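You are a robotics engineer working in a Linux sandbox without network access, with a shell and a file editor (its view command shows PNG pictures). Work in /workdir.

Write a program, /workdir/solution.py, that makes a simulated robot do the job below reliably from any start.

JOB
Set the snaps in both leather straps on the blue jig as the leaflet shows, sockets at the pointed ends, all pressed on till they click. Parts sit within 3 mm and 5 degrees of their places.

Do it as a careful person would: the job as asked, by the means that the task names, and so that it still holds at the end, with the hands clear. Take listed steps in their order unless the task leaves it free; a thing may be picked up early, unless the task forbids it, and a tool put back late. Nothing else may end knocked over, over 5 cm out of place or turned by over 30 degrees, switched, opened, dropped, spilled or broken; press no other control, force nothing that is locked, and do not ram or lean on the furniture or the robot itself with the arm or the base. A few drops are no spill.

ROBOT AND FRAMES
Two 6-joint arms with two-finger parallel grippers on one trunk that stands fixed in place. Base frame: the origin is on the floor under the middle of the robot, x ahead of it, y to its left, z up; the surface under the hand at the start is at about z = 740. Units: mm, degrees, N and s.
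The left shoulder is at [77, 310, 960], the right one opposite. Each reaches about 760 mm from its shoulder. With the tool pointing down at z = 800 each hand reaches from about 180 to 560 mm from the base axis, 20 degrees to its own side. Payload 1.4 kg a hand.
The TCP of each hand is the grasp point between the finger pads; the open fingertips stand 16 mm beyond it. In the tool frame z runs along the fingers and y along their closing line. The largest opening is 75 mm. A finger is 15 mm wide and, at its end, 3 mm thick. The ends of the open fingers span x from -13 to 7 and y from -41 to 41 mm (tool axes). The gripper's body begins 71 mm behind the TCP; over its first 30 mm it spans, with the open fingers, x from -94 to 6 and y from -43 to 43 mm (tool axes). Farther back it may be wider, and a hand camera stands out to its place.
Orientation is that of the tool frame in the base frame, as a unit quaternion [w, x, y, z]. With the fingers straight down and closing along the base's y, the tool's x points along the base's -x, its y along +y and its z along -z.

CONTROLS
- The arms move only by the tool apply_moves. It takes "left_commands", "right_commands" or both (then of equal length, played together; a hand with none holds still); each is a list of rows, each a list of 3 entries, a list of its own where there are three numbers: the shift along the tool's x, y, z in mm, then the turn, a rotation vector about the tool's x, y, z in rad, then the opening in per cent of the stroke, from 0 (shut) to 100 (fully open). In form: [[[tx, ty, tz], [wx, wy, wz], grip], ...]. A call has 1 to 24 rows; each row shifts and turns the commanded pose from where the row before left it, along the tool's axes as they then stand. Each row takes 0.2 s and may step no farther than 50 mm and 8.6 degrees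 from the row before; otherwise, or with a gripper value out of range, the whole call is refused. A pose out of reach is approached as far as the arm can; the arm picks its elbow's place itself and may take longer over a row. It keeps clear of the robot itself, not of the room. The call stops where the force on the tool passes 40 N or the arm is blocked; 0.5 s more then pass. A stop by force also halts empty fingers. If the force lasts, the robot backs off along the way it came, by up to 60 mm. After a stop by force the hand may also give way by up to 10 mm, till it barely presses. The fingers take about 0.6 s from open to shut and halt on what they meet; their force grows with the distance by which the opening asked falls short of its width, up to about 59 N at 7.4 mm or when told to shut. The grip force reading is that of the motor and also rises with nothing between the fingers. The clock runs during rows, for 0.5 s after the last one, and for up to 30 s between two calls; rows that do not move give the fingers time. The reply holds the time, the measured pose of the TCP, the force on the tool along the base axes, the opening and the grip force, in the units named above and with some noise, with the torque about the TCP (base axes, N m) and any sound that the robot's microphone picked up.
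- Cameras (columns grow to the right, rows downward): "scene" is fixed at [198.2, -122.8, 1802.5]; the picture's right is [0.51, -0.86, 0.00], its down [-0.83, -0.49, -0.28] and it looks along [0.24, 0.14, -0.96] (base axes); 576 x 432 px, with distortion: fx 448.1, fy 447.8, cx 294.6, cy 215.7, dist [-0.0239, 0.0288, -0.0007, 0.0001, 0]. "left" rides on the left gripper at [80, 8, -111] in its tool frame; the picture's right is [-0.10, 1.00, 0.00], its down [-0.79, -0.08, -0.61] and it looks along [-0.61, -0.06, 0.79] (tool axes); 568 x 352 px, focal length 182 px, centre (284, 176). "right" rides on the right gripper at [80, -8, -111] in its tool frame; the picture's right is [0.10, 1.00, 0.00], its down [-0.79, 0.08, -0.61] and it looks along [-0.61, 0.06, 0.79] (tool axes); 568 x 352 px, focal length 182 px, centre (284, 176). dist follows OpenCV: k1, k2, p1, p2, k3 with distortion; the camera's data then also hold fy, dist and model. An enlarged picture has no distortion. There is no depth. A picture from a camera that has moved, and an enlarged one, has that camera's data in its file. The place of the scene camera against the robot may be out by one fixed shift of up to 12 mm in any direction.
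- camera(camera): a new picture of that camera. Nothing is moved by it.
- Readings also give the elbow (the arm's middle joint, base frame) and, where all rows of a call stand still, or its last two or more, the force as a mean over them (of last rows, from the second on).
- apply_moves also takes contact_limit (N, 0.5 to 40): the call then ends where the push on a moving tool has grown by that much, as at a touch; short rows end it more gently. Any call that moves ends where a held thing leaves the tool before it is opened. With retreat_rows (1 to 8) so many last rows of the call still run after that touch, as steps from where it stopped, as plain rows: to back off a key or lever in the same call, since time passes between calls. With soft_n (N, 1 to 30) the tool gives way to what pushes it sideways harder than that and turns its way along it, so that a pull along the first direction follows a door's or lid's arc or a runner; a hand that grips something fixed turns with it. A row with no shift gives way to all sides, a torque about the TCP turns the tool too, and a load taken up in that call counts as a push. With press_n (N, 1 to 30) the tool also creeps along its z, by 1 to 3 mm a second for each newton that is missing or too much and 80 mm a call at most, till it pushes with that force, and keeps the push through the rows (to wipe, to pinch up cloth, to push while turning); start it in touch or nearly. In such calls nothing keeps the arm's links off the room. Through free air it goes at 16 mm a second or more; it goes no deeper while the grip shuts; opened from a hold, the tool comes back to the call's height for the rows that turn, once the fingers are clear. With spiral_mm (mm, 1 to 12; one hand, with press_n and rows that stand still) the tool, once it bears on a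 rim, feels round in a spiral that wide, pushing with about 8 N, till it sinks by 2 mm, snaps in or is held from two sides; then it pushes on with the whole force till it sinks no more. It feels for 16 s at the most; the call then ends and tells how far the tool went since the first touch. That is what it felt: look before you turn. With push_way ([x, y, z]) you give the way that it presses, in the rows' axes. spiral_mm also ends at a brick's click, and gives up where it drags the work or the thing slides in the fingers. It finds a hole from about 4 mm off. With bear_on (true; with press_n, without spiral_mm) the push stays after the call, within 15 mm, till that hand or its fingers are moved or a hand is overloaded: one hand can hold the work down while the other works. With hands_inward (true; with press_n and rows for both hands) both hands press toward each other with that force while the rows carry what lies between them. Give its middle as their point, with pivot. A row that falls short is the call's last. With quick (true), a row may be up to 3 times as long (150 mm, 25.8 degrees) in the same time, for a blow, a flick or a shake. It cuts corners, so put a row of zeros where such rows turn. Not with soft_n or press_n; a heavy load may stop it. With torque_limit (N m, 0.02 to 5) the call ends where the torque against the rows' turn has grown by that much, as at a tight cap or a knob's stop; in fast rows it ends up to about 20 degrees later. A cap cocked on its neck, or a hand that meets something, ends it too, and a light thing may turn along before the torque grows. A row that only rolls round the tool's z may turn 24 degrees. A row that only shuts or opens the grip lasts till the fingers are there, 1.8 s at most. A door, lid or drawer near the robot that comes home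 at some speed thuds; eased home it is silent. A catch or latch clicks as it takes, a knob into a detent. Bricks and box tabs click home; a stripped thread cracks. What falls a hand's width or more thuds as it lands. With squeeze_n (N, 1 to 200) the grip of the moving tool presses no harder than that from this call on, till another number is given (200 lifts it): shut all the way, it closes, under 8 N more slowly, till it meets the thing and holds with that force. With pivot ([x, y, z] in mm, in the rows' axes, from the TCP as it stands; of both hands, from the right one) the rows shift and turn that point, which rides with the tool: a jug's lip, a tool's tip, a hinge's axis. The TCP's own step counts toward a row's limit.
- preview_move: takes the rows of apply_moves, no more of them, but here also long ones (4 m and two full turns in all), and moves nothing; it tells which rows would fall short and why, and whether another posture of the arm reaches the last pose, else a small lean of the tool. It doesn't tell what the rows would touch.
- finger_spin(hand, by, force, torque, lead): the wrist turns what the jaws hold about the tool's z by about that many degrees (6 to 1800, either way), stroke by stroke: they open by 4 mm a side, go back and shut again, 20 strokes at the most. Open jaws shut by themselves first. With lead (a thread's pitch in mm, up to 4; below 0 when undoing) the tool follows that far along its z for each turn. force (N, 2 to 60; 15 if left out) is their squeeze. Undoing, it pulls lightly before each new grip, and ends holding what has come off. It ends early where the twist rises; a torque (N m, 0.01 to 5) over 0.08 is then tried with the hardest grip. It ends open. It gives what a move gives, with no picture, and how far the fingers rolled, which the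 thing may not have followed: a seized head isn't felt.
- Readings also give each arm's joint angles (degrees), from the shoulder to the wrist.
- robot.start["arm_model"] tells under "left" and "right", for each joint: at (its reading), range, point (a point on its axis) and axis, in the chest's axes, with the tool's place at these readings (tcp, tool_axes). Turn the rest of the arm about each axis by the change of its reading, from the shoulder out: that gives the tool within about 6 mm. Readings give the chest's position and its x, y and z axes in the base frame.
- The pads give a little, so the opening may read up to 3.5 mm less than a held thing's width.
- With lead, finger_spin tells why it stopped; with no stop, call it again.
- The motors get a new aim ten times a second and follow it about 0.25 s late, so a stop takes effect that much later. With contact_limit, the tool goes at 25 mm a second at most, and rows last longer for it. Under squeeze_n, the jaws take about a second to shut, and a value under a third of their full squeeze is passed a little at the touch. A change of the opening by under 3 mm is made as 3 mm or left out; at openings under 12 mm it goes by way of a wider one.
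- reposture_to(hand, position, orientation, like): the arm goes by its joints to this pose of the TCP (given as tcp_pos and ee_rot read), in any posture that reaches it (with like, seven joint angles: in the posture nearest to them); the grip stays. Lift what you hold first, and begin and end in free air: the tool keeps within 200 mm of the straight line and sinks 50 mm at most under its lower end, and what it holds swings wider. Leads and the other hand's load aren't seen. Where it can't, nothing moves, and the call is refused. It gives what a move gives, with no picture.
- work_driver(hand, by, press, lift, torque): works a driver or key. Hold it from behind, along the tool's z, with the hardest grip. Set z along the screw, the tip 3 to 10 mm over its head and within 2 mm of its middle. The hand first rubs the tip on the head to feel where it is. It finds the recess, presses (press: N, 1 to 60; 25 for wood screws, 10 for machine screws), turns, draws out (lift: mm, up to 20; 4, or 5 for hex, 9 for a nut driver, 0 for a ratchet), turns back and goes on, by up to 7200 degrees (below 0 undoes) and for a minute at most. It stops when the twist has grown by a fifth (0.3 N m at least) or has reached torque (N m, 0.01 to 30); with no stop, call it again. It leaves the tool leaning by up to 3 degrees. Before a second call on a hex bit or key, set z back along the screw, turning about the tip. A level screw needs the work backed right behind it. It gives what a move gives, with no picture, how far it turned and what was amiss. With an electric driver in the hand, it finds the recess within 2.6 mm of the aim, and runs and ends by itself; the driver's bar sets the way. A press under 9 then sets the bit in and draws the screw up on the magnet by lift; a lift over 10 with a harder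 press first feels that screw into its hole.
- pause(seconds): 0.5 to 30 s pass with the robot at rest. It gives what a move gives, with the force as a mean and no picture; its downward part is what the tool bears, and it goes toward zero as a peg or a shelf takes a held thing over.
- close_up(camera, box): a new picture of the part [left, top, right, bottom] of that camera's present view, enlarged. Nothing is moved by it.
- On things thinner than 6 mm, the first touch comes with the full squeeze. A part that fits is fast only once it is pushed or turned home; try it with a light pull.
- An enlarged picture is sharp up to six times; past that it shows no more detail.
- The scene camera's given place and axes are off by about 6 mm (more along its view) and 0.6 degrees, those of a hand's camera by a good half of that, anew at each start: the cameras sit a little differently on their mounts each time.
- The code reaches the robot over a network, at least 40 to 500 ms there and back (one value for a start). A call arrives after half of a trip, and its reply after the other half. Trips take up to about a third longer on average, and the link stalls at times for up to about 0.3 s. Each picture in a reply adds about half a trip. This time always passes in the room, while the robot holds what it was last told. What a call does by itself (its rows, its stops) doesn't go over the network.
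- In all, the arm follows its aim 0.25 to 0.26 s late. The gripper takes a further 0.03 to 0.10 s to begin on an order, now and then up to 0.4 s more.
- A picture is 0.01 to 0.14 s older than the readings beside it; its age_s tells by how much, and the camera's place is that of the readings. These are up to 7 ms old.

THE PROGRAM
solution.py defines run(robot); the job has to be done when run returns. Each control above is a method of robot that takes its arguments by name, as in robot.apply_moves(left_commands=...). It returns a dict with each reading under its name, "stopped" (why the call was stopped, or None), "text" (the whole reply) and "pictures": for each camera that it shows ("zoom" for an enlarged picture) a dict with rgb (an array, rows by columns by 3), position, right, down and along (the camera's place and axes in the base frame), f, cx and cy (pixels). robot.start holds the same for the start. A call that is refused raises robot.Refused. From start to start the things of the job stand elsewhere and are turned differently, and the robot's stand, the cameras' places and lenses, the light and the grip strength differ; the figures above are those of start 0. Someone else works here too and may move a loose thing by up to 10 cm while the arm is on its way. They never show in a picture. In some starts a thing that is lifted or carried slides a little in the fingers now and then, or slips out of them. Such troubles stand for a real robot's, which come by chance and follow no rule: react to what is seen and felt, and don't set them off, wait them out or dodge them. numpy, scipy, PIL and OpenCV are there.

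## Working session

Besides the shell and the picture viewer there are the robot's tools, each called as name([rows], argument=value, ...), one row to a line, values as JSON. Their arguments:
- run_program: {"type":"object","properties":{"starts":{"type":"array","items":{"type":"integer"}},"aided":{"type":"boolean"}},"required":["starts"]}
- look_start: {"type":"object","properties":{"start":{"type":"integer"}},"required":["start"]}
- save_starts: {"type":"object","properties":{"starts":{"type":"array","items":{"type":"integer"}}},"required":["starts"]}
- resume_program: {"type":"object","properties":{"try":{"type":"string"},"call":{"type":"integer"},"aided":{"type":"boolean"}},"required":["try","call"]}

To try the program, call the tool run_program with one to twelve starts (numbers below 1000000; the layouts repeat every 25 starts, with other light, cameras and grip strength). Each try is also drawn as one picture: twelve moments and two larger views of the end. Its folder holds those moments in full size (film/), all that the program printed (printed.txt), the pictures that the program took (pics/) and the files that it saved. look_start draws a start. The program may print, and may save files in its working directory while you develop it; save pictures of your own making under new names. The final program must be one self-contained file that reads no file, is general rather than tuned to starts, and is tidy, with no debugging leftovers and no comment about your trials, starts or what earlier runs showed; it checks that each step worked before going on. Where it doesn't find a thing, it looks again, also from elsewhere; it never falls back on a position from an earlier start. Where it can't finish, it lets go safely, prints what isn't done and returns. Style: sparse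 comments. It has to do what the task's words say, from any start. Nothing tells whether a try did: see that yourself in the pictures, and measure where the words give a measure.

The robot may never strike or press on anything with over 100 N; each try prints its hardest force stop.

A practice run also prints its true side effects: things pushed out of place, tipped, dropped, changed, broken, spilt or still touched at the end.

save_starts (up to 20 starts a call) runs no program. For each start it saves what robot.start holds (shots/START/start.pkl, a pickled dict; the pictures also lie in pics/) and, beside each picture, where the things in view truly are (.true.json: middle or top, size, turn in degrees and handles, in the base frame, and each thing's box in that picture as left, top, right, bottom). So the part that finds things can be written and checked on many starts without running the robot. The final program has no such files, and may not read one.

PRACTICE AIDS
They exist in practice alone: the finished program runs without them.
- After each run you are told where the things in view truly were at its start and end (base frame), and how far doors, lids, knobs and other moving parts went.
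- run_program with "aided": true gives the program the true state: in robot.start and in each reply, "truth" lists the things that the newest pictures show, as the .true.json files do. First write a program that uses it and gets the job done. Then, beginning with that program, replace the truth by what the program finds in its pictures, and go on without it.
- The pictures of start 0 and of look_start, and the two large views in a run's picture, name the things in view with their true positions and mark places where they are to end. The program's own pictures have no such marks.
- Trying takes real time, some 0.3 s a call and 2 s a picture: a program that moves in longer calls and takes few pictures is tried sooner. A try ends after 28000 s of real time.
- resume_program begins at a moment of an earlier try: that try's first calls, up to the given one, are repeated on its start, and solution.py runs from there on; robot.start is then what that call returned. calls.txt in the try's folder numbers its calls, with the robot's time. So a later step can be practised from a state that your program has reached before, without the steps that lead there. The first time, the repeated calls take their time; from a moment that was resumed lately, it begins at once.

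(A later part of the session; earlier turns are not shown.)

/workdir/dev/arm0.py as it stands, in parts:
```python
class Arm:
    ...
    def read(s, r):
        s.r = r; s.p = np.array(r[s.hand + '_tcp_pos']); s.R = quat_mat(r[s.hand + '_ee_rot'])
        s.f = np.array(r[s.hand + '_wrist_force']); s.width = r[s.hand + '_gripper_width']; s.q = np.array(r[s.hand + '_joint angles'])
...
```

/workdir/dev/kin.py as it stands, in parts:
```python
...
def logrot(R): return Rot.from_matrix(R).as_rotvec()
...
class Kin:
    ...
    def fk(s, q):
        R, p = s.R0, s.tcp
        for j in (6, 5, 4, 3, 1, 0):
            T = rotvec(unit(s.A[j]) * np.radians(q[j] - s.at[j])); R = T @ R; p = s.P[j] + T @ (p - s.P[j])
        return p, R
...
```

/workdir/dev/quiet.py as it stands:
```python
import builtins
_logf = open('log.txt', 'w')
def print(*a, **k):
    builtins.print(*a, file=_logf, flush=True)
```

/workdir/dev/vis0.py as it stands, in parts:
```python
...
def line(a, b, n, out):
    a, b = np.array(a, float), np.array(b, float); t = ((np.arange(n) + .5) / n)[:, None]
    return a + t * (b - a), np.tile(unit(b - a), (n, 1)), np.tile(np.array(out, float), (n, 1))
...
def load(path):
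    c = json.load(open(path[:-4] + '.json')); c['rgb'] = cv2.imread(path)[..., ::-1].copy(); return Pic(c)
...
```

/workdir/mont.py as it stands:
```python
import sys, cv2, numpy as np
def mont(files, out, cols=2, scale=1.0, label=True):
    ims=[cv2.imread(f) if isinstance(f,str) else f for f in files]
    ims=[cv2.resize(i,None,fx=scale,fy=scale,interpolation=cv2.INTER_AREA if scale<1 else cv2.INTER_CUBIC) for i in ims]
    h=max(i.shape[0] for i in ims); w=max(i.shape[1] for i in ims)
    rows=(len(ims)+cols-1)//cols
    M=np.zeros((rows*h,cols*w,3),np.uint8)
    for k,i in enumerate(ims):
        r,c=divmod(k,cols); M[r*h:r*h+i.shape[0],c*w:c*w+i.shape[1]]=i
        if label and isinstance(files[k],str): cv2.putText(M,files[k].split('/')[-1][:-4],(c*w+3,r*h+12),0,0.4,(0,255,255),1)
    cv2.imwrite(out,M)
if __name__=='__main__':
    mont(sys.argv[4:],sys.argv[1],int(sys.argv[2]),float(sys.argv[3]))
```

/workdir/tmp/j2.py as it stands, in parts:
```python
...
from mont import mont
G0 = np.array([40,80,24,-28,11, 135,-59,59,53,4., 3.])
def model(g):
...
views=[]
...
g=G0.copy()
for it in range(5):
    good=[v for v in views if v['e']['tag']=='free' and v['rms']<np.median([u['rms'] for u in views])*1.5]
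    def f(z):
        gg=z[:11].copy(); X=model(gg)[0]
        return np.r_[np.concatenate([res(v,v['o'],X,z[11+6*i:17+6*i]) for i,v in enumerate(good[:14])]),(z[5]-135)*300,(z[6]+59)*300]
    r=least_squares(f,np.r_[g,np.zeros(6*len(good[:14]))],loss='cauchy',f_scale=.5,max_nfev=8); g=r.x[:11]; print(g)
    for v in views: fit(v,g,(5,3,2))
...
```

View /workdir/tmp/a.png

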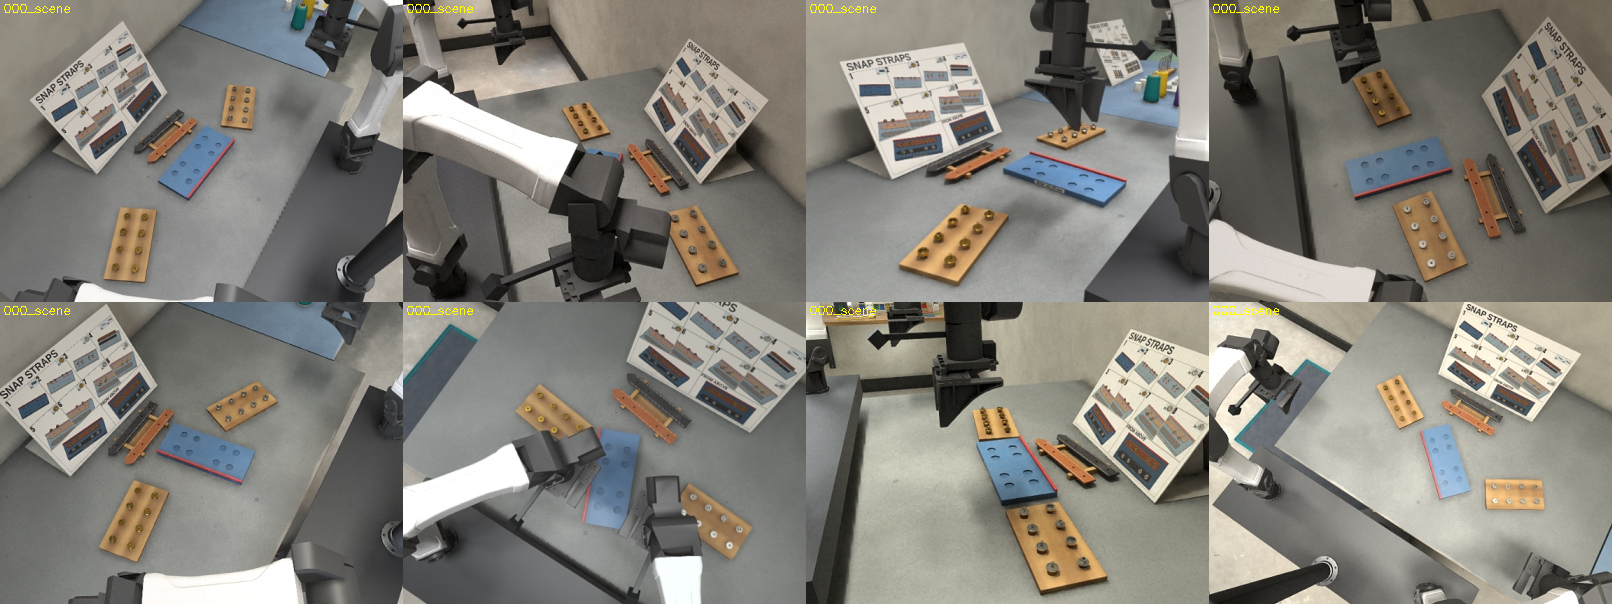

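```bash
cd /workdir; python3 - << 'EOF'
s=open('tmp/j2.py').read()
s=s.replace("G0 = np.array([40,80,24,-28,11, 135,-59,59,53,4., 3.])","G0 = np.array([43,85,24,-30,10.5, 135,-59,59,53,6., 3.5])").replace("758.","756.")
s=s.replace("(z[5]-135)*300,(z[6]+59)*300]","(z[1]-85)*300,(z[2]+z[3]+6)*300]").replace("for it in range(5)","for it in range(3)").replace("loss='cauchy',f_scale=.5,max_nfev=8","loss='soft_l1',f_scale=.2,max_nfev=12")
open('tmp/j2.py','w').write(s)
EOF
python3 tmp/j2.py > tmp/out.txt; head -3 tmp/out.txt
cat > tmp/c1.py << 'EOF'
import sys; sys.path.insert(0,'/workdir/dev')
from vis0 import *
V=pickle.load(open('tmp/views.pkl','rb'))
for run in ('006_start0','006_start3'):
  D=pickle.load(open(f'runs/{run}/log.pkl','rb'))
  for h in ('left','right'):
    k=Kin(D['model'][h],np.array([0,0,960.]))
    vs=[v for v in V if v['run']==run and v['hand']==h and v['rms']<.15 and v['n']>(500 if v['tag']=='free' else 160) and abs(v['f'][2])<2.5]
    def res(x):
        out=[]
        for v in vs:
            dq=np.zeros(7); dq[[0,1,3,4,5,6]]=x[:6]
            p0,R0=k.fk(v['q']); p1,R1=k.fk(v['q']+dq); Q=R1@R0.T
            dp=p1-p0+v['Rt']@x[6:9]+x[12:15]; w=logrot(Q)+v['Rt']@np.radians(x[9:12])+np.radians([0,0,x[15]])
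            out.append(np.r_[dp-v['dp'],np.degrees(w-logrot(v['Q']))*3])
        return np.array(out)
    r=least_squares(lambda x:np.r_[res(x).ravel(),x*np.r_[[.1]*6,[.1]*3,[1]*3,[.5]*3,1]],np.zeros(16),loss='soft_l1')
    print(run,h,len(vs),r.x,'\n   rms',np.sqrt((res(r.x)**2).mean(0))*[1,1,1,1/3,1/3,1/3])
EOF
python3 tmp/c1.py
```

```text
[ 43.03  85.    24.   -30.    10.5  135.05 -58.97  58.73  53.35   6.67   3.65]
[ 43.03  85.    23.99 -29.99  10.49 135.04 -58.97  58.78  53.33   6.61   3.64]
[ 43.03  85.    24.   -30.    10.5  135.03 -58.97  58.78  53.33   6.61   3.64]
006_start0 left 13 [-0.08 -0.14  0.82  0.06  0.98  0.06  2.86  3.28  2.01 -0.06  0.01 -0.04  1.95 -0.47  0.35 -0.41] 
   rms [0.58 0.93 0.57 0.08 0.12 0.23]
006_start0 right 9 [-0.38 -1.14  1.95 -3.71 -2.07 -2.06 -4.16 -1.94 -3.05 -0.07 -0.22  0.06 -8.26 -1.14 -0.67 -0.58] 
   rms [0.79 0.96 0.47 0.13 0.08 0.14]
006_start3 left 16 [ 0.5  -0.38  1.03 -1.03  1.64 -1.37  0.42 -0.06 -0.98  0.33  0.47 -0.02  0.41 -1.29  0.84  0.2 ] 
   rms [0.42 0.73 0.48 0.07 0.06 0.17]
006_start3 right 8 [-0.25  0.67 -0.59  1.91  1.54  3.3  -6.13 -5.19  5.91  0.13  0.22  0.07  2.3   1.07  0.41  0.41] 
   rms [0.72 0.57 0.55 0.13 0.08 0.1 ]
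```

```bash
cd /workdir; mkdir -p src; cat > src/a_geometry.py << 'EOF'
"""Sets the snaps in two leather straps on the blue jig, guided by the hand cameras."""
import cv2
import numpy as np
from numpy.linalg import norm
from scipy.spatial.transform import Rotation

UP = np.array([0., 0., 1.])


class Trouble(Exception):
    pass


# ---------------------------------------------------------------- geometry

def vec(*v):
    return np.array(v, float)


def unit(v):
    return np.asarray(v, float) / (norm(v, axis=-1, keepdims=True) + 1e-12)


def spin(w):
    return cv2.Rodrigues(np.asarray(w, float))[0]


def unspin(R):
    return Rotation.from_matrix(R).as_rotvec()


def about(axis, deg):
    c, s = np.cos(np.radians(deg)), np.sin(np.radians(deg))
    i, j = (axis + 1) % 3, (axis + 2) % 3
    R = np.eye(3)
    R[i, i], R[i, j], R[j, i], R[j, j] = c, -s, s, c
    return R


def wrap(deg):
    return (deg + 180) % 360 - 180


def bearing(v):
    return np.degrees(np.arctan2(v[1], v[0]))


def heading(deg):
    return about(2, deg)[:, 0]


def cross_matrix(v):
    return np.array([[0, -v[2], v[1]], [v[2], 0, -v[0]], [-v[1], v[0], 0]])


def attitude(toward, lean, cant=0.):
    """Fingers down, leaning toward a bearing; cant tips their closing line."""
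    return about(2, toward) @ about(0, cant) @ about(1, -lean) @ np.diag([-1., 1., -1.])


class Pose:
    def __init__(self, p=(0, 0, 0), R=np.eye(3)):
        self.p, self.R = np.array(p, float), R

    def __call__(self, X):
        return np.asarray(X, float) @ self.R.T + self.p

    def __mul__(self, other):
        return Pose(self(other.p), self.R @ other.R)

    def __add__(self, shift):
        return Pose(self.p + shift, self.R)

    @property
    def inv(self):
        return Pose(-self.p @ self.R, self.R.T)

    @property
    def yaw(self):
        return bearing(self.R[:, 0])

    def nudged(self, twist):
        return Pose(self.p + twist[:3], spin(twist[3:]) @ self.R)

    def twist_to(self, other):
        return np.r_[other.p - self.p, unspin(other.R @ self.R.T)]


def flat(p, yaw):
    return Pose(p, about(2, yaw))


class Linkage:
    """One arm's kinematics. Joints: yaw, shoulder, elbow, pitch, swing, roll, in degrees."""
    SKEW = 13.8

    def __init__(self, model, chest):
        point, axis = np.array(model['point']) + chest, np.array(model['axis'])
        self.base = vec(*point[0][:2], point[1][2])
        self.offset = norm((point[1] - point[0])[:2])
        wrist = point[5] + axis[5] * ((point[6] - point[5]) @ axis[5])
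        self.upper, self.fore = norm(point[3] - point[1]), norm(point[4] - point[3])
        self.link = norm(wrist - point[4])
        self.wrist = np.array(model['tool_axes']) @ (wrist - model['tcp'] - chest)

    def chain(self, q):
        R, p, joints = about(2, q[0]), self.base, [(self.base, UP)]
        p = p + R[:, 0] * self.offset
        for angle, length in zip(q[1:4], (self.upper, self.fore, self.link)):
            joints.append((p, R[:, 1]))
            R = R @ about(1, angle)
            p = p + R[:, 2] * length
        joints.append((p, -R[:, 0]))
        R = R @ about(0, -q[4])
        joints.append((p, R[:, 2]))
        R = R @ about(2, q[5])
        return Pose(p - R @ self.wrist, R), joints

    def pose(self, q):
        return self.chain(q)[0]

    def jacobian(self, q):
        tool, joints = self.chain(q)
        return np.array([np.r_[cross_matrix(a) @ (tool.p - p), a] for p, a in joints]).T

    def solve(self, tool):
        w = tool(self.wrist) - self.base
        out = unit([w[0], w[1], 0])
        side, z = vec(-out[1], out[0], 0), tool.R[:, 2]
        d = unit(z - side * (z @ side))
        k = w - d * self.link - out * self.offset
        r, h = k @ out, k[2]
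        span = np.hypot(r, h)
        bend = np.arccos(np.clip((span ** 2 - self.upper ** 2 - self.fore ** 2) / (2 * self.upper * self.fore), -1, 1))
        shoulder = np.arctan2(r, h) - np.arctan2(self.fore * np.sin(bend), self.upper + self.fore * np.cos(bend))
        pitch = np.arctan2(d @ out, d[2]) % (2 * np.pi) - shoulder - bend
        x = cross_matrix(side) @ d
        roll = np.arctan2(tool.R[:, 0] @ cross_matrix(z) @ x, tool.R[:, 0] @ x)
        return np.degrees([np.arctan2(w[1], w[0]), shoulder, bend, pitch, np.arcsin(z @ side), roll]), span

    def joints(self, tool):
        return self.solve(tool)[0]

    def room(self, tool):
        """Least distance from a limit, in mm of stretch or in degrees; negative when out of reach."""
        q, span = self.solve(tool)
        return min(self.upper + self.fore - 2.5 - span, 155 - q[2], 85 - abs(q[3] - self.SKEW), 85 - abs(q[4]), 116 - abs(q[5]))
EOF
cat > tmp/k1.py << 'EOF'
import pickle,sys
exec(open('src/a_geometry.py').read())
np.set_printoptions(precision=2, suppress=True, linewidth=200)
for run in ('006_start0','006_start3'):
  D=pickle.load(open(f'runs/{run}/log.pkl','rb'))
  for h in ('left','right'):
    k=Linkage(D['model'][h],np.array([0,0,960.]))
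    L=[e for e in D['log'] if e['hand']==h]
    e=L[0]; q=k.joints(Pose(e['p'],e['R'])); print(q,e['q'],k.pose(q).p-e['p'],unspin(k.pose(q).R@e['R'].T))
    P=[e for e in L if e['tag']=='press']
    for grp in (P[:9],P[9:]):
        e0=grp[0]; Roff=e0['cR'].T@e0['R']
        E=[];Tq=[]
        for e in grp:
            q=k.joints(Pose(e['p'],e['R'])); qc=k.joints(Pose(e['cp'],e['cR']@Roff))
            tau=-k.jacobian(q).T@np.r_[e['f']/1000,e['tq']]
            E.append(np.radians(qc-q)); Tq.append(tau)
        E=np.array(E);Tq=np.array(Tq)
        print(run,h,'K',np.array([np.polyfit(E[:,j],Tq[:,j],1)[0] for j in range(6)]),'range deg',np.degrees(np.ptp(E,0)))
EOF
python3 tmp/k1.py
```

```text
[-36.03  40.76  57.67  61.43  -0.43  -0.27] [36.  40.7  0.  71.5 47.6 89.6  0.3] [ 0. -0. -0.] [ 0.  0. -0.]
006_start0 left K [-30.62  79.19  58.02   4.84   9.52  -0.51] range deg [0.34 4.32 2.46 4.83 0.9  0.57]
006_start0 left K [19.89 64.96 54.1   6.19  4.32  4.53] range deg [0.25 5.5  2.03 5.74 1.24 0.7 ]
[38.45 44.79 50.56 64.39  0.28  0.56] [38.4 44.8  0.  64.4 50.5 89.8  0.6] [ 0.  0. -0.] [-0.  0.  0.]
006_start0 right K [-53.76  34.44  22.99  20.71   1.55  -0.07] range deg [1.27 4.02 3.61 3.81 1.56 2.26]
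006_start0 right K [-3.89 24.83  4.44 10.73 -1.78 -0.36] range deg [1.7  2.93 5.03 6.68 0.97 1.82]
[-37.86  39.48  60.25  59.98  -0.11  -0.68] [37.9 39.4  0.  74.1 46.2 89.9  0.7] [ 0. -0. -0.] [ 0.  0. -0.]
006_start3 left K [-248.05  109.61   61.55   -1.45  121.87  -10.18] range deg [0.16 3.6  2.7  4.97 0.12 0.15]
006_start3 left K [136.24  52.16  28.91  11.35 -62.36  17.68] range deg [0.13 6.   1.32 5.96 0.11 0.07]
[38.44 41.2  56.92 61.72  0.37  0.31] [38.4 41.2  0.  70.6 48.  89.7  0.3] [ 0.  0. -0.] [-0.  0. -0.]
006_start3 right K [96.58 59.63 38.39 13.55 -6.16 12.61] range deg [0.25 4.56 2.14 4.59 0.73 0.38]
006_start3 right K [-7.2  65.26 50.3   9.15  8.4  13.22] range deg [0.52 5.81 1.72 5.9  1.68 0.43]
```

```bash
cd /workdir; cat > dev/arm1.py << 'EOF'
class Arm:
    def __init__(self, robot, hand):
        self.robot, self.hand = robot, hand
        self.link = Linkage(robot.start['arm_model'][hand], np.array(robot.start['chest position']))
        self.note(robot.start)
        self.aim, self.grip = self.read, self.width
        self.centre, self.play = np.zeros(6), vec(.3, .4, .6, .5, .4, .4)
        self.way = np.zeros(6)

    def note(self, reply):
        w, x, y, z = reply[self.hand + '_ee_rot']
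        self.read = Pose(reply[self.hand + '_tcp_pos'], Rotation.from_quat([x, y, z, w]).as_matrix())
        self.q = self.link.joints(self.read)
        self.width, self.force, self.reply = reply[self.hand + '_gripper_width'], np.array(reply[self.hand + '_wrist_force']), reply

    def send(self, aims, **options):
        rows, at = [], self.aim
        for aim in aims:
            n = int(max(norm(aim.p - at.p) / 49, np.degrees(norm(at.twist_to(aim)[3:])) / 8.5)) + 1
            step = at.twist_to(aim) / n
            for _ in range(n):
                rows.append([(step[:3] @ at.R).tolist(), (step[3:] @ at.R).tolist(), self.grip / .75])
                at = at.nudged(step)
        for i in range(0, len(rows), 24):
            self.note(self.robot.apply_moves(**{self.hand + '_commands': rows[i:i + 24]}, **options))
            if self.reply['stopped']: break
        self.aim = at

    def travel(self, goal):
        a, b = self.link.joints(self.aim), self.link.joints(goal)
        n = int(max(abs(b - a).max() / 7, norm(goal.p - self.aim.p) / 35)) + 1
        self.send([self.link.pose(a + (b - a) * k / n) for k in range(1, n + 1)])

    def nudge(self, goal, learn=.5):
        q0, q = self.q, self.link.joints(goal)
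        d = q - q0
        now = self.link.joints(self.aim)
        lag = self.centre + np.sign(d) * self.play
        qc = np.where(abs(d) > .02, q + lag, np.clip(now, q + self.centre - self.play, q + self.centre + self.play))
        self.send([self.link.pose(qc)])
        LOG.append(dict(hand=self.hand, q0=q0, q=q, was=now, qc=qc, got=self.q, err=self.read.p - goal.p, f=self.force))
EOF
cat > dev/t.py << 'EOF'
import pickle
LOG = []; PR = []
def run(robot):
    rng = np.random.default_rng(1)
    A = {h: Arm(robot, h) for h in ('left', 'right')}
    A['right'].travel(Pose([300, -380, 950], attitude(0, 0)))
    a = A['left']
    for p, az, lean in (([430, 40, 830], -35, 5), ([560, 0, 830], -31, 35)):
        g = Pose(p, attitude(az, lean)); a.travel(g); a.send([a.aim])
        for k in range(32):
            s = rng.choice([.5, 1, 2, 4])
            t = a.read.nudged(np.r_[rng.normal(size=3) * s, rng.normal(size=3) * s * .002])
            t = t.nudged(t.twist_to(g) * .15)
            a.nudge(t)
            if k % 8 == 7: q = a.q; a.send([a.aim]); print('creep', np.round(a.q - q, 2))
    a.grip = 0
    for lean in (10, 35):
        a.travel(Pose([451, 12, 800], attitude(-36, lean))); a.travel(Pose([451, 12, 765], attitude(-36, lean))); a.send([a.aim] * 2)
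        q = a.q
        for F in ([0, 0, 5], [0, 0, 12], [0, 0, 20], [0, 0, 28], [4, 0, 20], [-4, 0, 20], [0, 4, 20], [0, -4, 20], [0, 0, 10], [0, 0, 0]):
            dq = np.degrees(a.link.jacobian(q).T @ np.r_[-np.array(F) / 1000, 0, 0, 0] / vec(80, 80, 80, 10, 10, 10))
            a.travel(a.link.pose(q + dq)); a.send([a.aim] * 2)
            print(F, a.force, a.read.p, np.round(a.q - q, 2), a.reply['stopped'])
            PR.append(dict(q=a.q, qc=a.link.joints(a.aim), tau=-a.link.jacobian(a.q).T @ np.r_[a.force / 1000, a.reply['left_torque']]))
    a.travel(Pose([451, 12, 850], attitude(-36, 10)))
    a.send([Pose([651, -12, 850], attitude(-36, 10))]); print(a.reply['text'], a.reply['stopped'])
    pickle.dump(dict(log=LOG, pr=PR), open('log.pkl', 'wb'))
EOF
cat dev/quiet.py src/a_geometry.py dev/arm1.py dev/t.py > solution.py
```

```text
(no output)
```

run_program(starts=[0])

```text
start 0: the program ran to its end; ended at 151 s after 125 calls; force stops 0; side effects: none; picture: runs/008_start0/film.png
truly, at the start (base frame, mm): snap jig middle [451.0, 12.0, 751.0], turned 4.0 degrees; brass snap cap middle [427.0, 279.0, 767.0], turned -66.0 degrees; brass snap cap middle [448.0, 233.0, 767.0], turned -66.0 degrees; brass snap cap middle [468.0, 187.0, 767.0], turned -66.0 degrees; brass snap cap middle [488.0, 142.0, 767.0], turned -66.0 degrees; brown leather strap middle [633.0, 13.0, 756.0], turned -83.0 degrees; nickel snap cap middle [582.0, -287.0, 767.0], turned -117.0 degrees; nickel snap cap middle [559.0, -331.0, 767.0], turned -117.0 degrees; nickel snap cap middle [536.0, -376.0, 767.0], turned -117.0 degrees; nickel snap cap middle [512.0, -420.0, 767.0], turned -117.0 degrees; black leather strap middle [697.0, 21.0, 756.0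], turned -83.0 degrees; brass snap socket middle [515.0, 208.0, 763.0], turned -66.0 degrees; brass snap socket middle [475.0, 300.0, 763.0], turned -66.0 degrees; brass snap stud middle [536.0, 163.0, 764.0], turned -66.0 degrees; brass snap stud middle [495.0, 254.0, 764.0], turned -66.0 degrees; nickel snap socket middle [582.0, -400.0, 763.0], turned -117.0 degrees
truly, at the end (base frame, mm): snap jig middle [451.0, 12.0, 751.0], turned 4.0 degrees; brass snap cap middle [427.0, 279.0, 767.0], turned -66.0 degrees; brass snap cap middle [448.0, 233.0, 767.0], turned -66.0 degrees; brass snap cap middle [468.0, 187.0, 767.0], turned -66.0 degrees; brass snap cap middle [488.0, 142.0, 767.0], turned -66.0 degrees; brown leather strap middle [633.0, 13.0, 756.0], turned -83.0 degrees; nickel snap cap middle [582.0, -287.0, 767.0], turned -117.0 degrees; nickel snap cap middle [559.0, -331.0, 767.0], turned -117.0 degrees; nickel snap cap middle [536.0, -376.0, 767.0], turned -117.0 degrees; nickel snap cap middle [512.0, -420.0, 767.0], turned -117.0 degrees; black leather strap middle [697.0, 21.0, 756.0], turned -83.0 degrees; brass snap socket middle [515.0, 208.0, 763.0], turned -66.0 degrees; brass snap socket middle [475.0, 300.0, 763.0], turned -66.0 degrees; brass snap stud middle [536.0, 163.0, 764.0], turned -66.0 degrees; brass snap stud middle [495.0, 254.0, 764.0], turned -66.0 degrees; nickel snap socket middle [582.0, -400.0, 763.0], turned -117.0 degrees
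```

```bash
cd /workdir; R=$(ls -d runs/* | tail -1); grep -v -E "^(right|chest|left_)" $R/log.txt | cut -c1-250; python3 - << EOF
import pickle, numpy as np, cv2
np.set_printoptions(precision=2, suppress=True, linewidth=200)
D=pickle.load(open('$R/log.pkl','rb')); L=D['log']
E=np.radians([p['qc']-p['q'] for p in D['pr']]); T=np.array([p['tau'] for p in D['pr']])
print('K',np.array([np.polyfit(E[:,j],T[:,j],1) for j in range(6)]).T)
print('err rms',np.sqrt((np.array([e['err'] for e in L])**2).mean(0)))
im=np.full((700,1500,3),255,np.uint8)
for j in range(6):
    ox,oy=250+500*(j%3),175+350*(j//3)
    cv2.line(im,(ox-240,oy),(ox+240,oy),(0,0,0)); cv2.line(im,(ox,oy-170),(ox,oy+170),(0,0,0))
    for t in np.arange(-2,2.1,.5): cv2.line(im,(int(ox+t*120),oy-4),(int(ox+t*120),oy+4),(0,0,0)); cv2.line(im,(ox-4,int(oy+t*120)),(ox+4,int(oy+t*120)),(0,0,0))
    for i,e in enumerate(L):
        x,y=e['qc'][j]-e['q0'][j],e['got'][j]-e['q0'][j]
        if abs(x)<2 and abs(y)<1.4: cv2.circle(im,(int(ox+x*120),int(oy-y*120)),3,(255,0,0) if i<32 else (0,0,255),-1)
cv2.imwrite('tmp/a.png',im)
EOF
```

```text
creep [ 0.   -0.01 -0.01  0.02  0.    0.  ]
creep [ 0.04 -0.11  0.14 -0.14  0.04 -0.07]
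creep [-0.03  0.16 -0.28  0.27  0.08 -0.03]
creep [-0.03 -0.03  0.06 -0.03 -0.    0.08]
creep [-0.02  0.01  0.04 -0.04  0.01 -0.01]
creep [-0.05  0.06 -0.61  0.6   0.18 -0.15]
creep [ 0.    0.01  0.02 -0.04  0.    0.  ]
creep [-0.06  0.15 -0.32  0.34  0.12 -0.05]
[0, 0, 5] [-1.2  0.9  4.2] [453.7  12.1 773.8] [ 0.07  0.03  0.06 -0.02 -0.15 -0.05] None
[0, 0, 12] [ 1.4 -1.4 12.7] [453.4  12.9 772.7] [ 0.1   0.1   0.18 -0.07 -0.08 -0.02] None
[0, 0, 20] [-1.4  0.6 19.1] [453.1  13.3 771. ] [ 0.13  0.26  0.27 -0.21 -0.12 -0.03] None
[0, 0, 28] [ 0.5 -0.9 26.2] [451.2  14.9 768.2] [ 0.16  0.39  0.7  -0.29 -0.16  0.  ] None
[4, 0, 20] [ 4.8 -0.8 18.9] [448.2  13.2 769.9] [-0.13  0.32  0.43  0.45 -0.38 -0.09] None
[-4, 0, 20] [-4.6 -0.2 18.7] [455.3  15.  771. ] [ 0.35  0.3   0.2  -0.33  0.15 -0.  ] None
[0, 4, 20] [-1.3  5.  18.6] [452.3  10.6 771.3] [-0.07  0.36  0.01 -0.16 -0.42 -0.11] None
[0, -4, 20] [ 0.6 -3.4 18.3] [453.2  16.5 770.8] [ 0.34  0.46 -0.05  0.5   0.15  0.1 ] None
[0, 0, 10] [ 0.  -0.9 11.3] [453.9  13.3 772.9] [ 0.17  0.13  0.08  0.   -0.09  0.05] None
[0, 0, 0] [ 1.7 -0.9  0.9] [454.3  12.1 775. ] [ 0.09 -0.19  0.21 -0.16 -0.08 -0.03] None
[0, 0, 5] [0.8 0.  4.2] [456.7  10.5 774.7] [ 0.07  0.04  0.07 -0.01 -0.08  0.05] None
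[0, 0, 12] [-0.1 -0.9  9.8] [455.7  12.3 772.4] [ 0.2   0.24  0.12  0.23 -0.18  0.11] None
[0, 0, 20] [-0.5 -0.6 -0.1] [458.4  10.2 775.6] [ 0.17  0.03  0.05 -0.36 -0.12  0.06] None
[0, 0, 28] [-0.5  0.3  8.9] [457.1  10.8 773.6] [ 0.15  0.55 -1.05  1.47 -0.17  0.14] None
[4, 0, 20] [ 3.  -0.3  3.3] [456.2   8.6 774.9] [-0.03  0.38 -0.99  1.37 -0.41  0.14] None
[-4, 0, 20] [ 1.4 -0.4 -1. ] [476.6   9.8 783.7] [ 0.83  0.23 -0.73 -3.17  1.33  0.61] None
[0, 4, 20] [-0.7 -0.5  1. ] [460.4  -8.7 782.5] [-0.52  0.21 -0.59 -2.82 -2.86 -0.  ] None
[0, -4, 20] [-0.8 -2.8  3.7] [458.4  10.5 774.9] [ 0.26  0.24 -0.35  0.21 -0.36  0.37] None
[0, 0, 10] [ 0.  -0.5 -1.3] [480.5  -5.1 813.4] [ 0.18 -3.25  0.1  -5.17  0.04  0.2 ] None
[0, 0, 0] [-0.4  0.5 -0.2] [508.1 -24.2 874.7] [  0.3   -7.77   0.15 -12.75  -0.1    0.27] None
clock: 150.7
left hand out of reach, approached as far as the arm can: row 2 (row 2: the arm can't take that pose from this posture; short by 24.0 mm and 0.0 degrees)
left joints allow a turn about the tool's z of: [20.0, -30.0]
stops so far: 1 None
K [[76.23 24.06 14.94  2.35  9.61  8.47]
 [ 0.3   1.83  1.49 -0.05  0.01  0.02]]
err rms [1.65 1.35 3.41]
```

View /workdir/tmp/a.png

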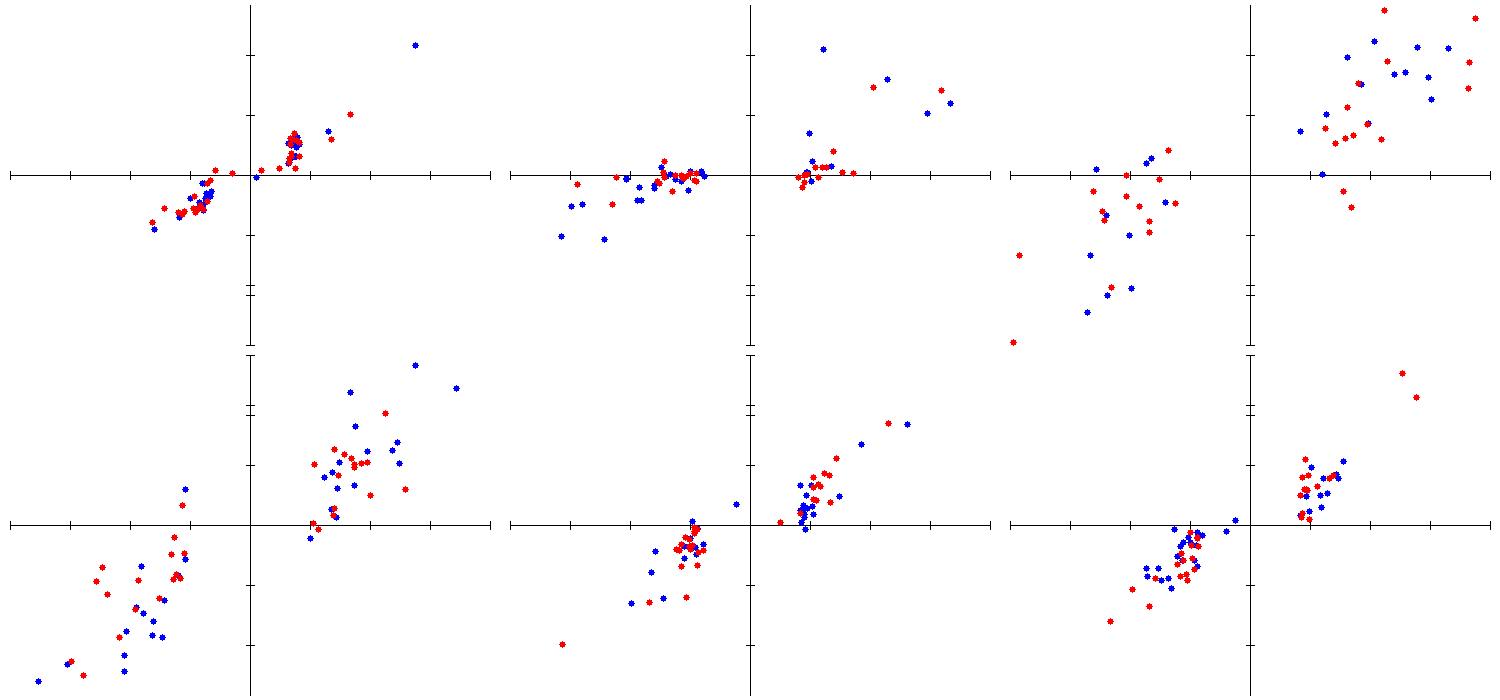

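```bash
cd /workdir; python3 - << 'EOF'
s=open('src/a_geometry.py').read()
s=s.replace("""        self.wrist = np.array(model['tool_axes']) @ (wrist - model['tcp'] - chest)
""","""        self.wrist = np.array(model['tool_axes']) @ (wrist - model['tcp'] - chest)
        q = self.joints(Pose(model['tcp'] + chest, np.array(model['tool_axes']).T))
        self.sign = np.sign([a @ b for (_, a), b in zip(self.chain(q)[1], axis[self.MOTORS])])
        self.zero = q - self.sign * np.array(model['at'])[self.MOTORS]

    def measure(self, angles, tcp):
        \"\"\"Joints from their readings, sharpened by the finer reading of the TCP.\"\"\"
        q = self.zero + self.sign * np.array(angles)[self.MOTORS]
        J = np.radians(self.jacobian(q)[:3])
        return q + J.T @ np.linalg.solve(J @ J.T + 6 * np.eye(3), tcp - self.pose(q).p)
""").replace("    SKEW = 13.8\n","    SKEW = 13.8\n    MOTORS = [0, 1, 3, 4, 5, 6]\n")
open('src/a_geometry.py','w').write(s)
s=open('dev/arm1.py').read()
s=s.replace("self.q = self.link.joints(self.read)","self.q = self.link.measure(reply[self.hand + '_joint angles'], self.read.p)")
s=s.replace("            if self.reply['stopped']: break","            if self.reply['stopped'] or 'short' in self.reply['text']: print([l for l in self.reply['text'].split('\\n') if not l.startswith(('left_', 'right_', 'chest'))]); break")
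open('dev/arm1.py','w').write(s)
EOF
cat > dev/t.py << 'EOF'
import pickle
LOG = []; PR = []
def run(robot):
    A = {h: Arm(robot, h) for h in ('left', 'right')}
    L, R = A['left'], A['right']
    L.travel(Pose([570, 350, 850], attitude(5, 20))); R.travel(Pose([570, -350, 850], attitude(-5, 20)))
    for js in ((0, 1), (2, 3)):
        Q = {a: a.link.joints(a.aim) for a in (L, R)}
        for d in [1] * 12 + [-1] * 24 + [1] * 18:
            cmd = {}
            for a, j in zip((L, R), js):
                Q[a][j] += d * (.06 if j == 0 else .1); n = a.link.pose(Q[a]); t = a.aim.twist_to(n)
                cmd[a.hand + '_commands'] = [[(t[:3] @ a.aim.R).tolist(), (t[3:] @ a.aim.R).tolist(), 100]]; a.aim = n
            r = robot.apply_moves(**cmd)
            for a, j in zip((L, R), js):
                a.note(r); LOG.append(dict(j=j, qc=Q[a].copy(), q=a.q, p=a.read.p))
    R.travel(Pose([300, -380, 950], attitude(0, 0)))
    a = L; a.grip = 0
    for lean in (35,):
        a.travel(Pose([451, 12, 850], attitude(-36, lean))); a.travel(Pose([451, 12, 800], attitude(-36, lean))); a.travel(Pose([451, 12, 765], attitude(-36, lean))); a.send([a.aim] * 2)
        q = a.q
        for F in ([0, 0, 5], [0, 0, 12], [0, 0, 16], [0, 0, 20], [0, 0, 28], [0, 0, 0]):
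            dq = np.degrees(a.link.jacobian(q).T @ np.r_[-np.array(F) / 1000, 0, 0, 0] / vec(80, 80, 80, 10, 10, 10))
            a.travel(a.link.pose(q + dq)); print(a.force, a.aim.p); a.send([a.aim] * 2)
            print(F, a.force, a.read.p, np.round(a.q - q, 2), a.reply['stopped'])
    pickle.dump(dict(log=LOG, pr=PR), open('log.pkl', 'wb'))
EOF
cat dev/quiet.py src/a_geometry.py dev/arm1.py dev/t.py > solution.py
```

```text
(no output)
```

run_program(starts=[0,1])

```text
start 0: the program ran to its end; ended at 148 s after 127 calls; force stops 0; side effects: none; picture: runs/009_start0/film.png
truly, at the start (base frame, mm): snap jig middle [451.0, 12.0, 751.0], turned 4.0 degrees; brass snap cap middle [427.0, 279.0, 767.0], turned -66.0 degrees; brass snap cap middle [448.0, 233.0, 767.0], turned -66.0 degrees; brass snap cap middle [468.0, 187.0, 767.0], turned -66.0 degrees; brass snap cap middle [488.0, 142.0, 767.0], turned -66.0 degrees; brown leather strap middle [633.0, 13.0, 756.0], turned -83.0 degrees; nickel snap cap middle [582.0, -287.0, 767.0], turned -117.0 degrees; nickel snap cap middle [559.0, -331.0, 767.0], turned -117.0 degrees; nickel snap cap middle [536.0, -376.0, 767.0], turned -117.0 degrees; nickel snap cap middle [512.0, -420.0, 767.0], turned -117.0 degrees; black leather strap middle [697.0, 21.0, 756.0], turned -83.0 degrees; brass snap socket middle [515.0, 208.0, 763.0], turned -66.0 degrees; brass snap socket middle [475.0, 300.0, 763.0], turned -66.0 degrees; brass snap stud middle [536.0, 163.0, 764.0], turned -66.0 degrees; brass snap stud middle [495.0, 254.0, 764.0], turned -66.0 degrees; nickel snap socket middle [582.0, -400.0, 763.0], turned -117.0 degrees
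truly, at the end (base frame, mm): snap jig middle [451.0, 12.0, 751.0], turned 4.0 degrees; brass snap cap middle [427.0, 279.0, 767.0], turned -66.0 degrees; brass snap cap middle [448.0, 233.0, 767.0], turned -66.0 degrees; brass snap cap middle [468.0, 187.0, 767.0], turned -66.0 degrees; brass snap cap middle [488.0, 142.0, 767.0], turned -66.0 degrees; brown leather strap middle [633.0, 13.0, 756.0], turned -83.0 degrees; nickel snap cap middle [582.0, -287.0, 767.0], turned -117.0 degrees; nickel snap cap middle [559.0, -331.0, 767.0], turned -117.0 degrees; nickel snap cap middle [536.0, -376.0, 767.0], turned -117.0 degrees; nickel snap cap middle [512.0, -420.0, 767.0], turned -117.0 degrees; black leather strap middle [697.0, 21.0, 756.0], turned -83.0 degrees; brass snap socket middle [515.0, 208.0, 763.0], turned -66.0 degrees; brass snap socket middle [475.0, 300.0, 763.0], turned -66.0 degrees; brass snap stud middle [536.0, 163.0, 764.0], turned -66.0 degrees; brass snap stud middle [495.0, 254.0, 764.0], turned -66.0 degrees; nickel snap socket middle [582.0, -400.0, 763.0], turned -117.0 degrees

start 1: the program ran to its end; ended at 164 s after 127 calls; force stops 0; side effects: none; picture: runs/009_start1/film.png
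truly, at the start (base frame, mm): snap jig middle [561.0, 0.0, 751.0], turned -90.0 degrees; brass snap cap middle [544.0, 362.0, 767.0], turned -111.0 degrees; brass snap cap middle [525.0, 316.0, 767.0], turned -111.0 degrees; brass snap cap middle [507.0, 269.0, 767.0], turned -111.0 degrees; brass snap cap middle [489.0, 223.0, 767.0], turned -111.0 degrees; brown leather strap middle [676.0, -65.0, 756.0], turned -81.0 degrees; nickel snap cap middle [430.0, -219.0, 767.0], turned -66.0 degrees; nickel snap cap middle [451.0, -265.0, 767.0], turned -66.0 degrees; nickel snap cap middle [471.0, -311.0, 767.0], turned -66.0 degrees; nickel snap cap middle [492.0, -356.0, 767.0], turned -66.0 degrees; black leather strap middle [740.0, -55.0, 756.0], turned -81.0 degrees; brass snap socket middle [556.0, 250.0, 763.0], turned -111.0 degrees; brass snap socket middle [592.0, 343.0, 763.0], turned -111.0 degrees; brass snap stud middle [537.0, 204.0, 764.0], turned -111.0 degrees; brass snap stud middle [574.0, 297.0, 764.0], turned -111.0 degrees; nickel snap socket middle [519.0, -289.0, 763.0], turned -66.0 degrees
truly, at the end (base frame, mm): snap jig middle [561.0, 0.0, 751.0], turned -90.0 degrees; brass snap cap middle [544.0, 362.0, 767.0], turned -111.0 degrees; brass snap cap middle [525.0, 316.0, 767.0], turned -111.0 degrees; brass snap cap middle [507.0, 269.0, 767.0], turned -111.0 degrees; brass snap cap middle [489.0, 223.0, 767.0], turned -111.0 degrees; brown leather strap middle [676.0, -65.0, 756.0], turned -81.0 degrees; nickel snap cap middle [430.0, -219.0, 767.0], turned -66.0 degrees; nickel snap cap middle [451.0, -265.0, 767.0], turned -66.0 degrees; nickel snap cap middle [471.0, -311.0, 767.0], turned -66.0 degrees; nickel snap cap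 middle [492.0, -356.0, 767.0], turned -66.0 degrees; black leather strap middle [740.0, -55.0, 756.0], turned -81.0 degrees; brass snap socket middle [556.0, 250.0, 763.0], turned -111.0 degrees; brass snap socket middle [592.0, 343.0, 763.0], turned -111.0 degrees; brass snap stud middle [537.0, 204.0, 764.0], turned -111.0 degrees; brass snap stud middle [574.0, 297.0, 764.0], turned -111.0 degrees; nickel snap socket middle [519.0, -289.0, 763.0], turned -66.0 degrees
```

```bash
cd /workdir; R=$(ls -d runs/*_start0 | tail -1); cat $R/log.txt | cut -c1-350; python3 - << EOF
import pickle, numpy as np, cv2
np.set_printoptions(precision=2, suppress=True, linewidth=200)
im=np.full((800,1600,3),255,np.uint8)
for row,R in enumerate(('$R','$R'[:-1]+'1')):
  D=pickle.load(open(R+'/log.pkl','rb'))
  for j in range(4):
    L=[e for e in D['log'] if e['j']==j]; ox,oy=200+400*j,200+400*row
    cv2.line(im,(ox-190,oy),(ox+190,oy),(0,0,0)); cv2.line(im,(ox,oy-190),(ox,oy+190),(0,0,0))
    for t in np.arange(-1,1.1,.5): cv2.line(im,(int(ox+t*140),oy-4),(int(ox+t*140),oy+4),(0,0,0)); cv2.line(im,(ox-4,int(oy+t*140)),(ox+4,int(oy+t*140)),(0,0,0))
    q0=L[0]['qc'][j]
    P=np.array([(ox+(e['qc'][j]-q0)*140,oy-(e['q'][j]-q0)*140) for e in L]).astype(np.int32)
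    cv2.polylines(im,[P],False,(0,0,255))
    for p in P: cv2.circle(im,tuple(p),2,(255,0,0),-1)
    print(j,'other joints sd',np.std([e['q'] for e in L],0))
cv2.imwrite('tmp/a.png',im)
EOF
```

```text
[ 1.1 -0.9  3.8] [435.14918743  24.83921281 751.44862676]
[0, 0, 5] [1.2 0.3 5.2] [454.5  10.1 774.5] [-0.09  0.02  0.03  0.12  0.1   0.  ] None
[ 0.9 -0.3  9. ] [405.01530915  46.9385742  722.60267446]
[0, 0, 12] [ 1.5 -1.3 10.6] [452.9  10.8 772.6] [-0.1   0.19  0.07  0.35  0.    0.  ] None
[ 1.  -0.8 16.2] [387.00473995  60.14771272 708.47884326]
[0, 0, 16] [ 1.5 -1.7 15. ] [451.8  11.7 771.6] [-0.05  0.16  0.35  0.24 -0.12 -0.  ] None
['clock: 140.3', "left joints allow a turn about the tool's z of: [120.0, -120.0]", 'stops so far: 1', 'stopped in row 1 (left hand): the arm was blocked (hand on something outside); the commanded pose is now the measured one']
[0.4 0.4 0.7] [368.55417954  73.67990697 696.11489082]
[0, 0, 20] [0.8 0.1 0. ] [455.2   9.1 775.6] [-0.13 -0.11  0.29 -0.54  0.09 -0.  ] None
[-0.1 -0.6  6.2] [330.7741912  101.38958831 676.74571301]
[0, 0, 28] [-1.8  1.2  7. ] [453.8   9.6 773.4] [-0.14  0.29 -0.36  0.63 -0.01 -0.  ] None
[ 1.5 -1.1 -0.6] [455.3307384   10.03976996 775.15028621]
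[0, 0, 0] [ 1.7 -1.3 -0.9] [505.9 -27.  876.3] [ -0.05  -7.91   0.26 -13.26   0.21  -0.1 ] None
0 other joints sd [0.3  0.12 0.2  0.08 0.05 0.11]
1 other joints sd [0.06 0.31 0.38 0.21 0.01 0.07]
2 other joints sd [0.06 0.05 0.65 0.24 0.09 0.04]
3 other joints sd [0.06 0.14 0.29 0.63 0.04 0.08]
0 other joints sd [0.34 0.08 0.16 0.3  0.04 0.15]
1 other joints sd [0.04 0.22 0.15 0.18 0.05 0.03]
2 other joints sd [0.06 0.05 0.66 0.15 0.04 0.03]
3 other joints sd [0.04 0.18 0.19 0.55 0.04 0.02]
```

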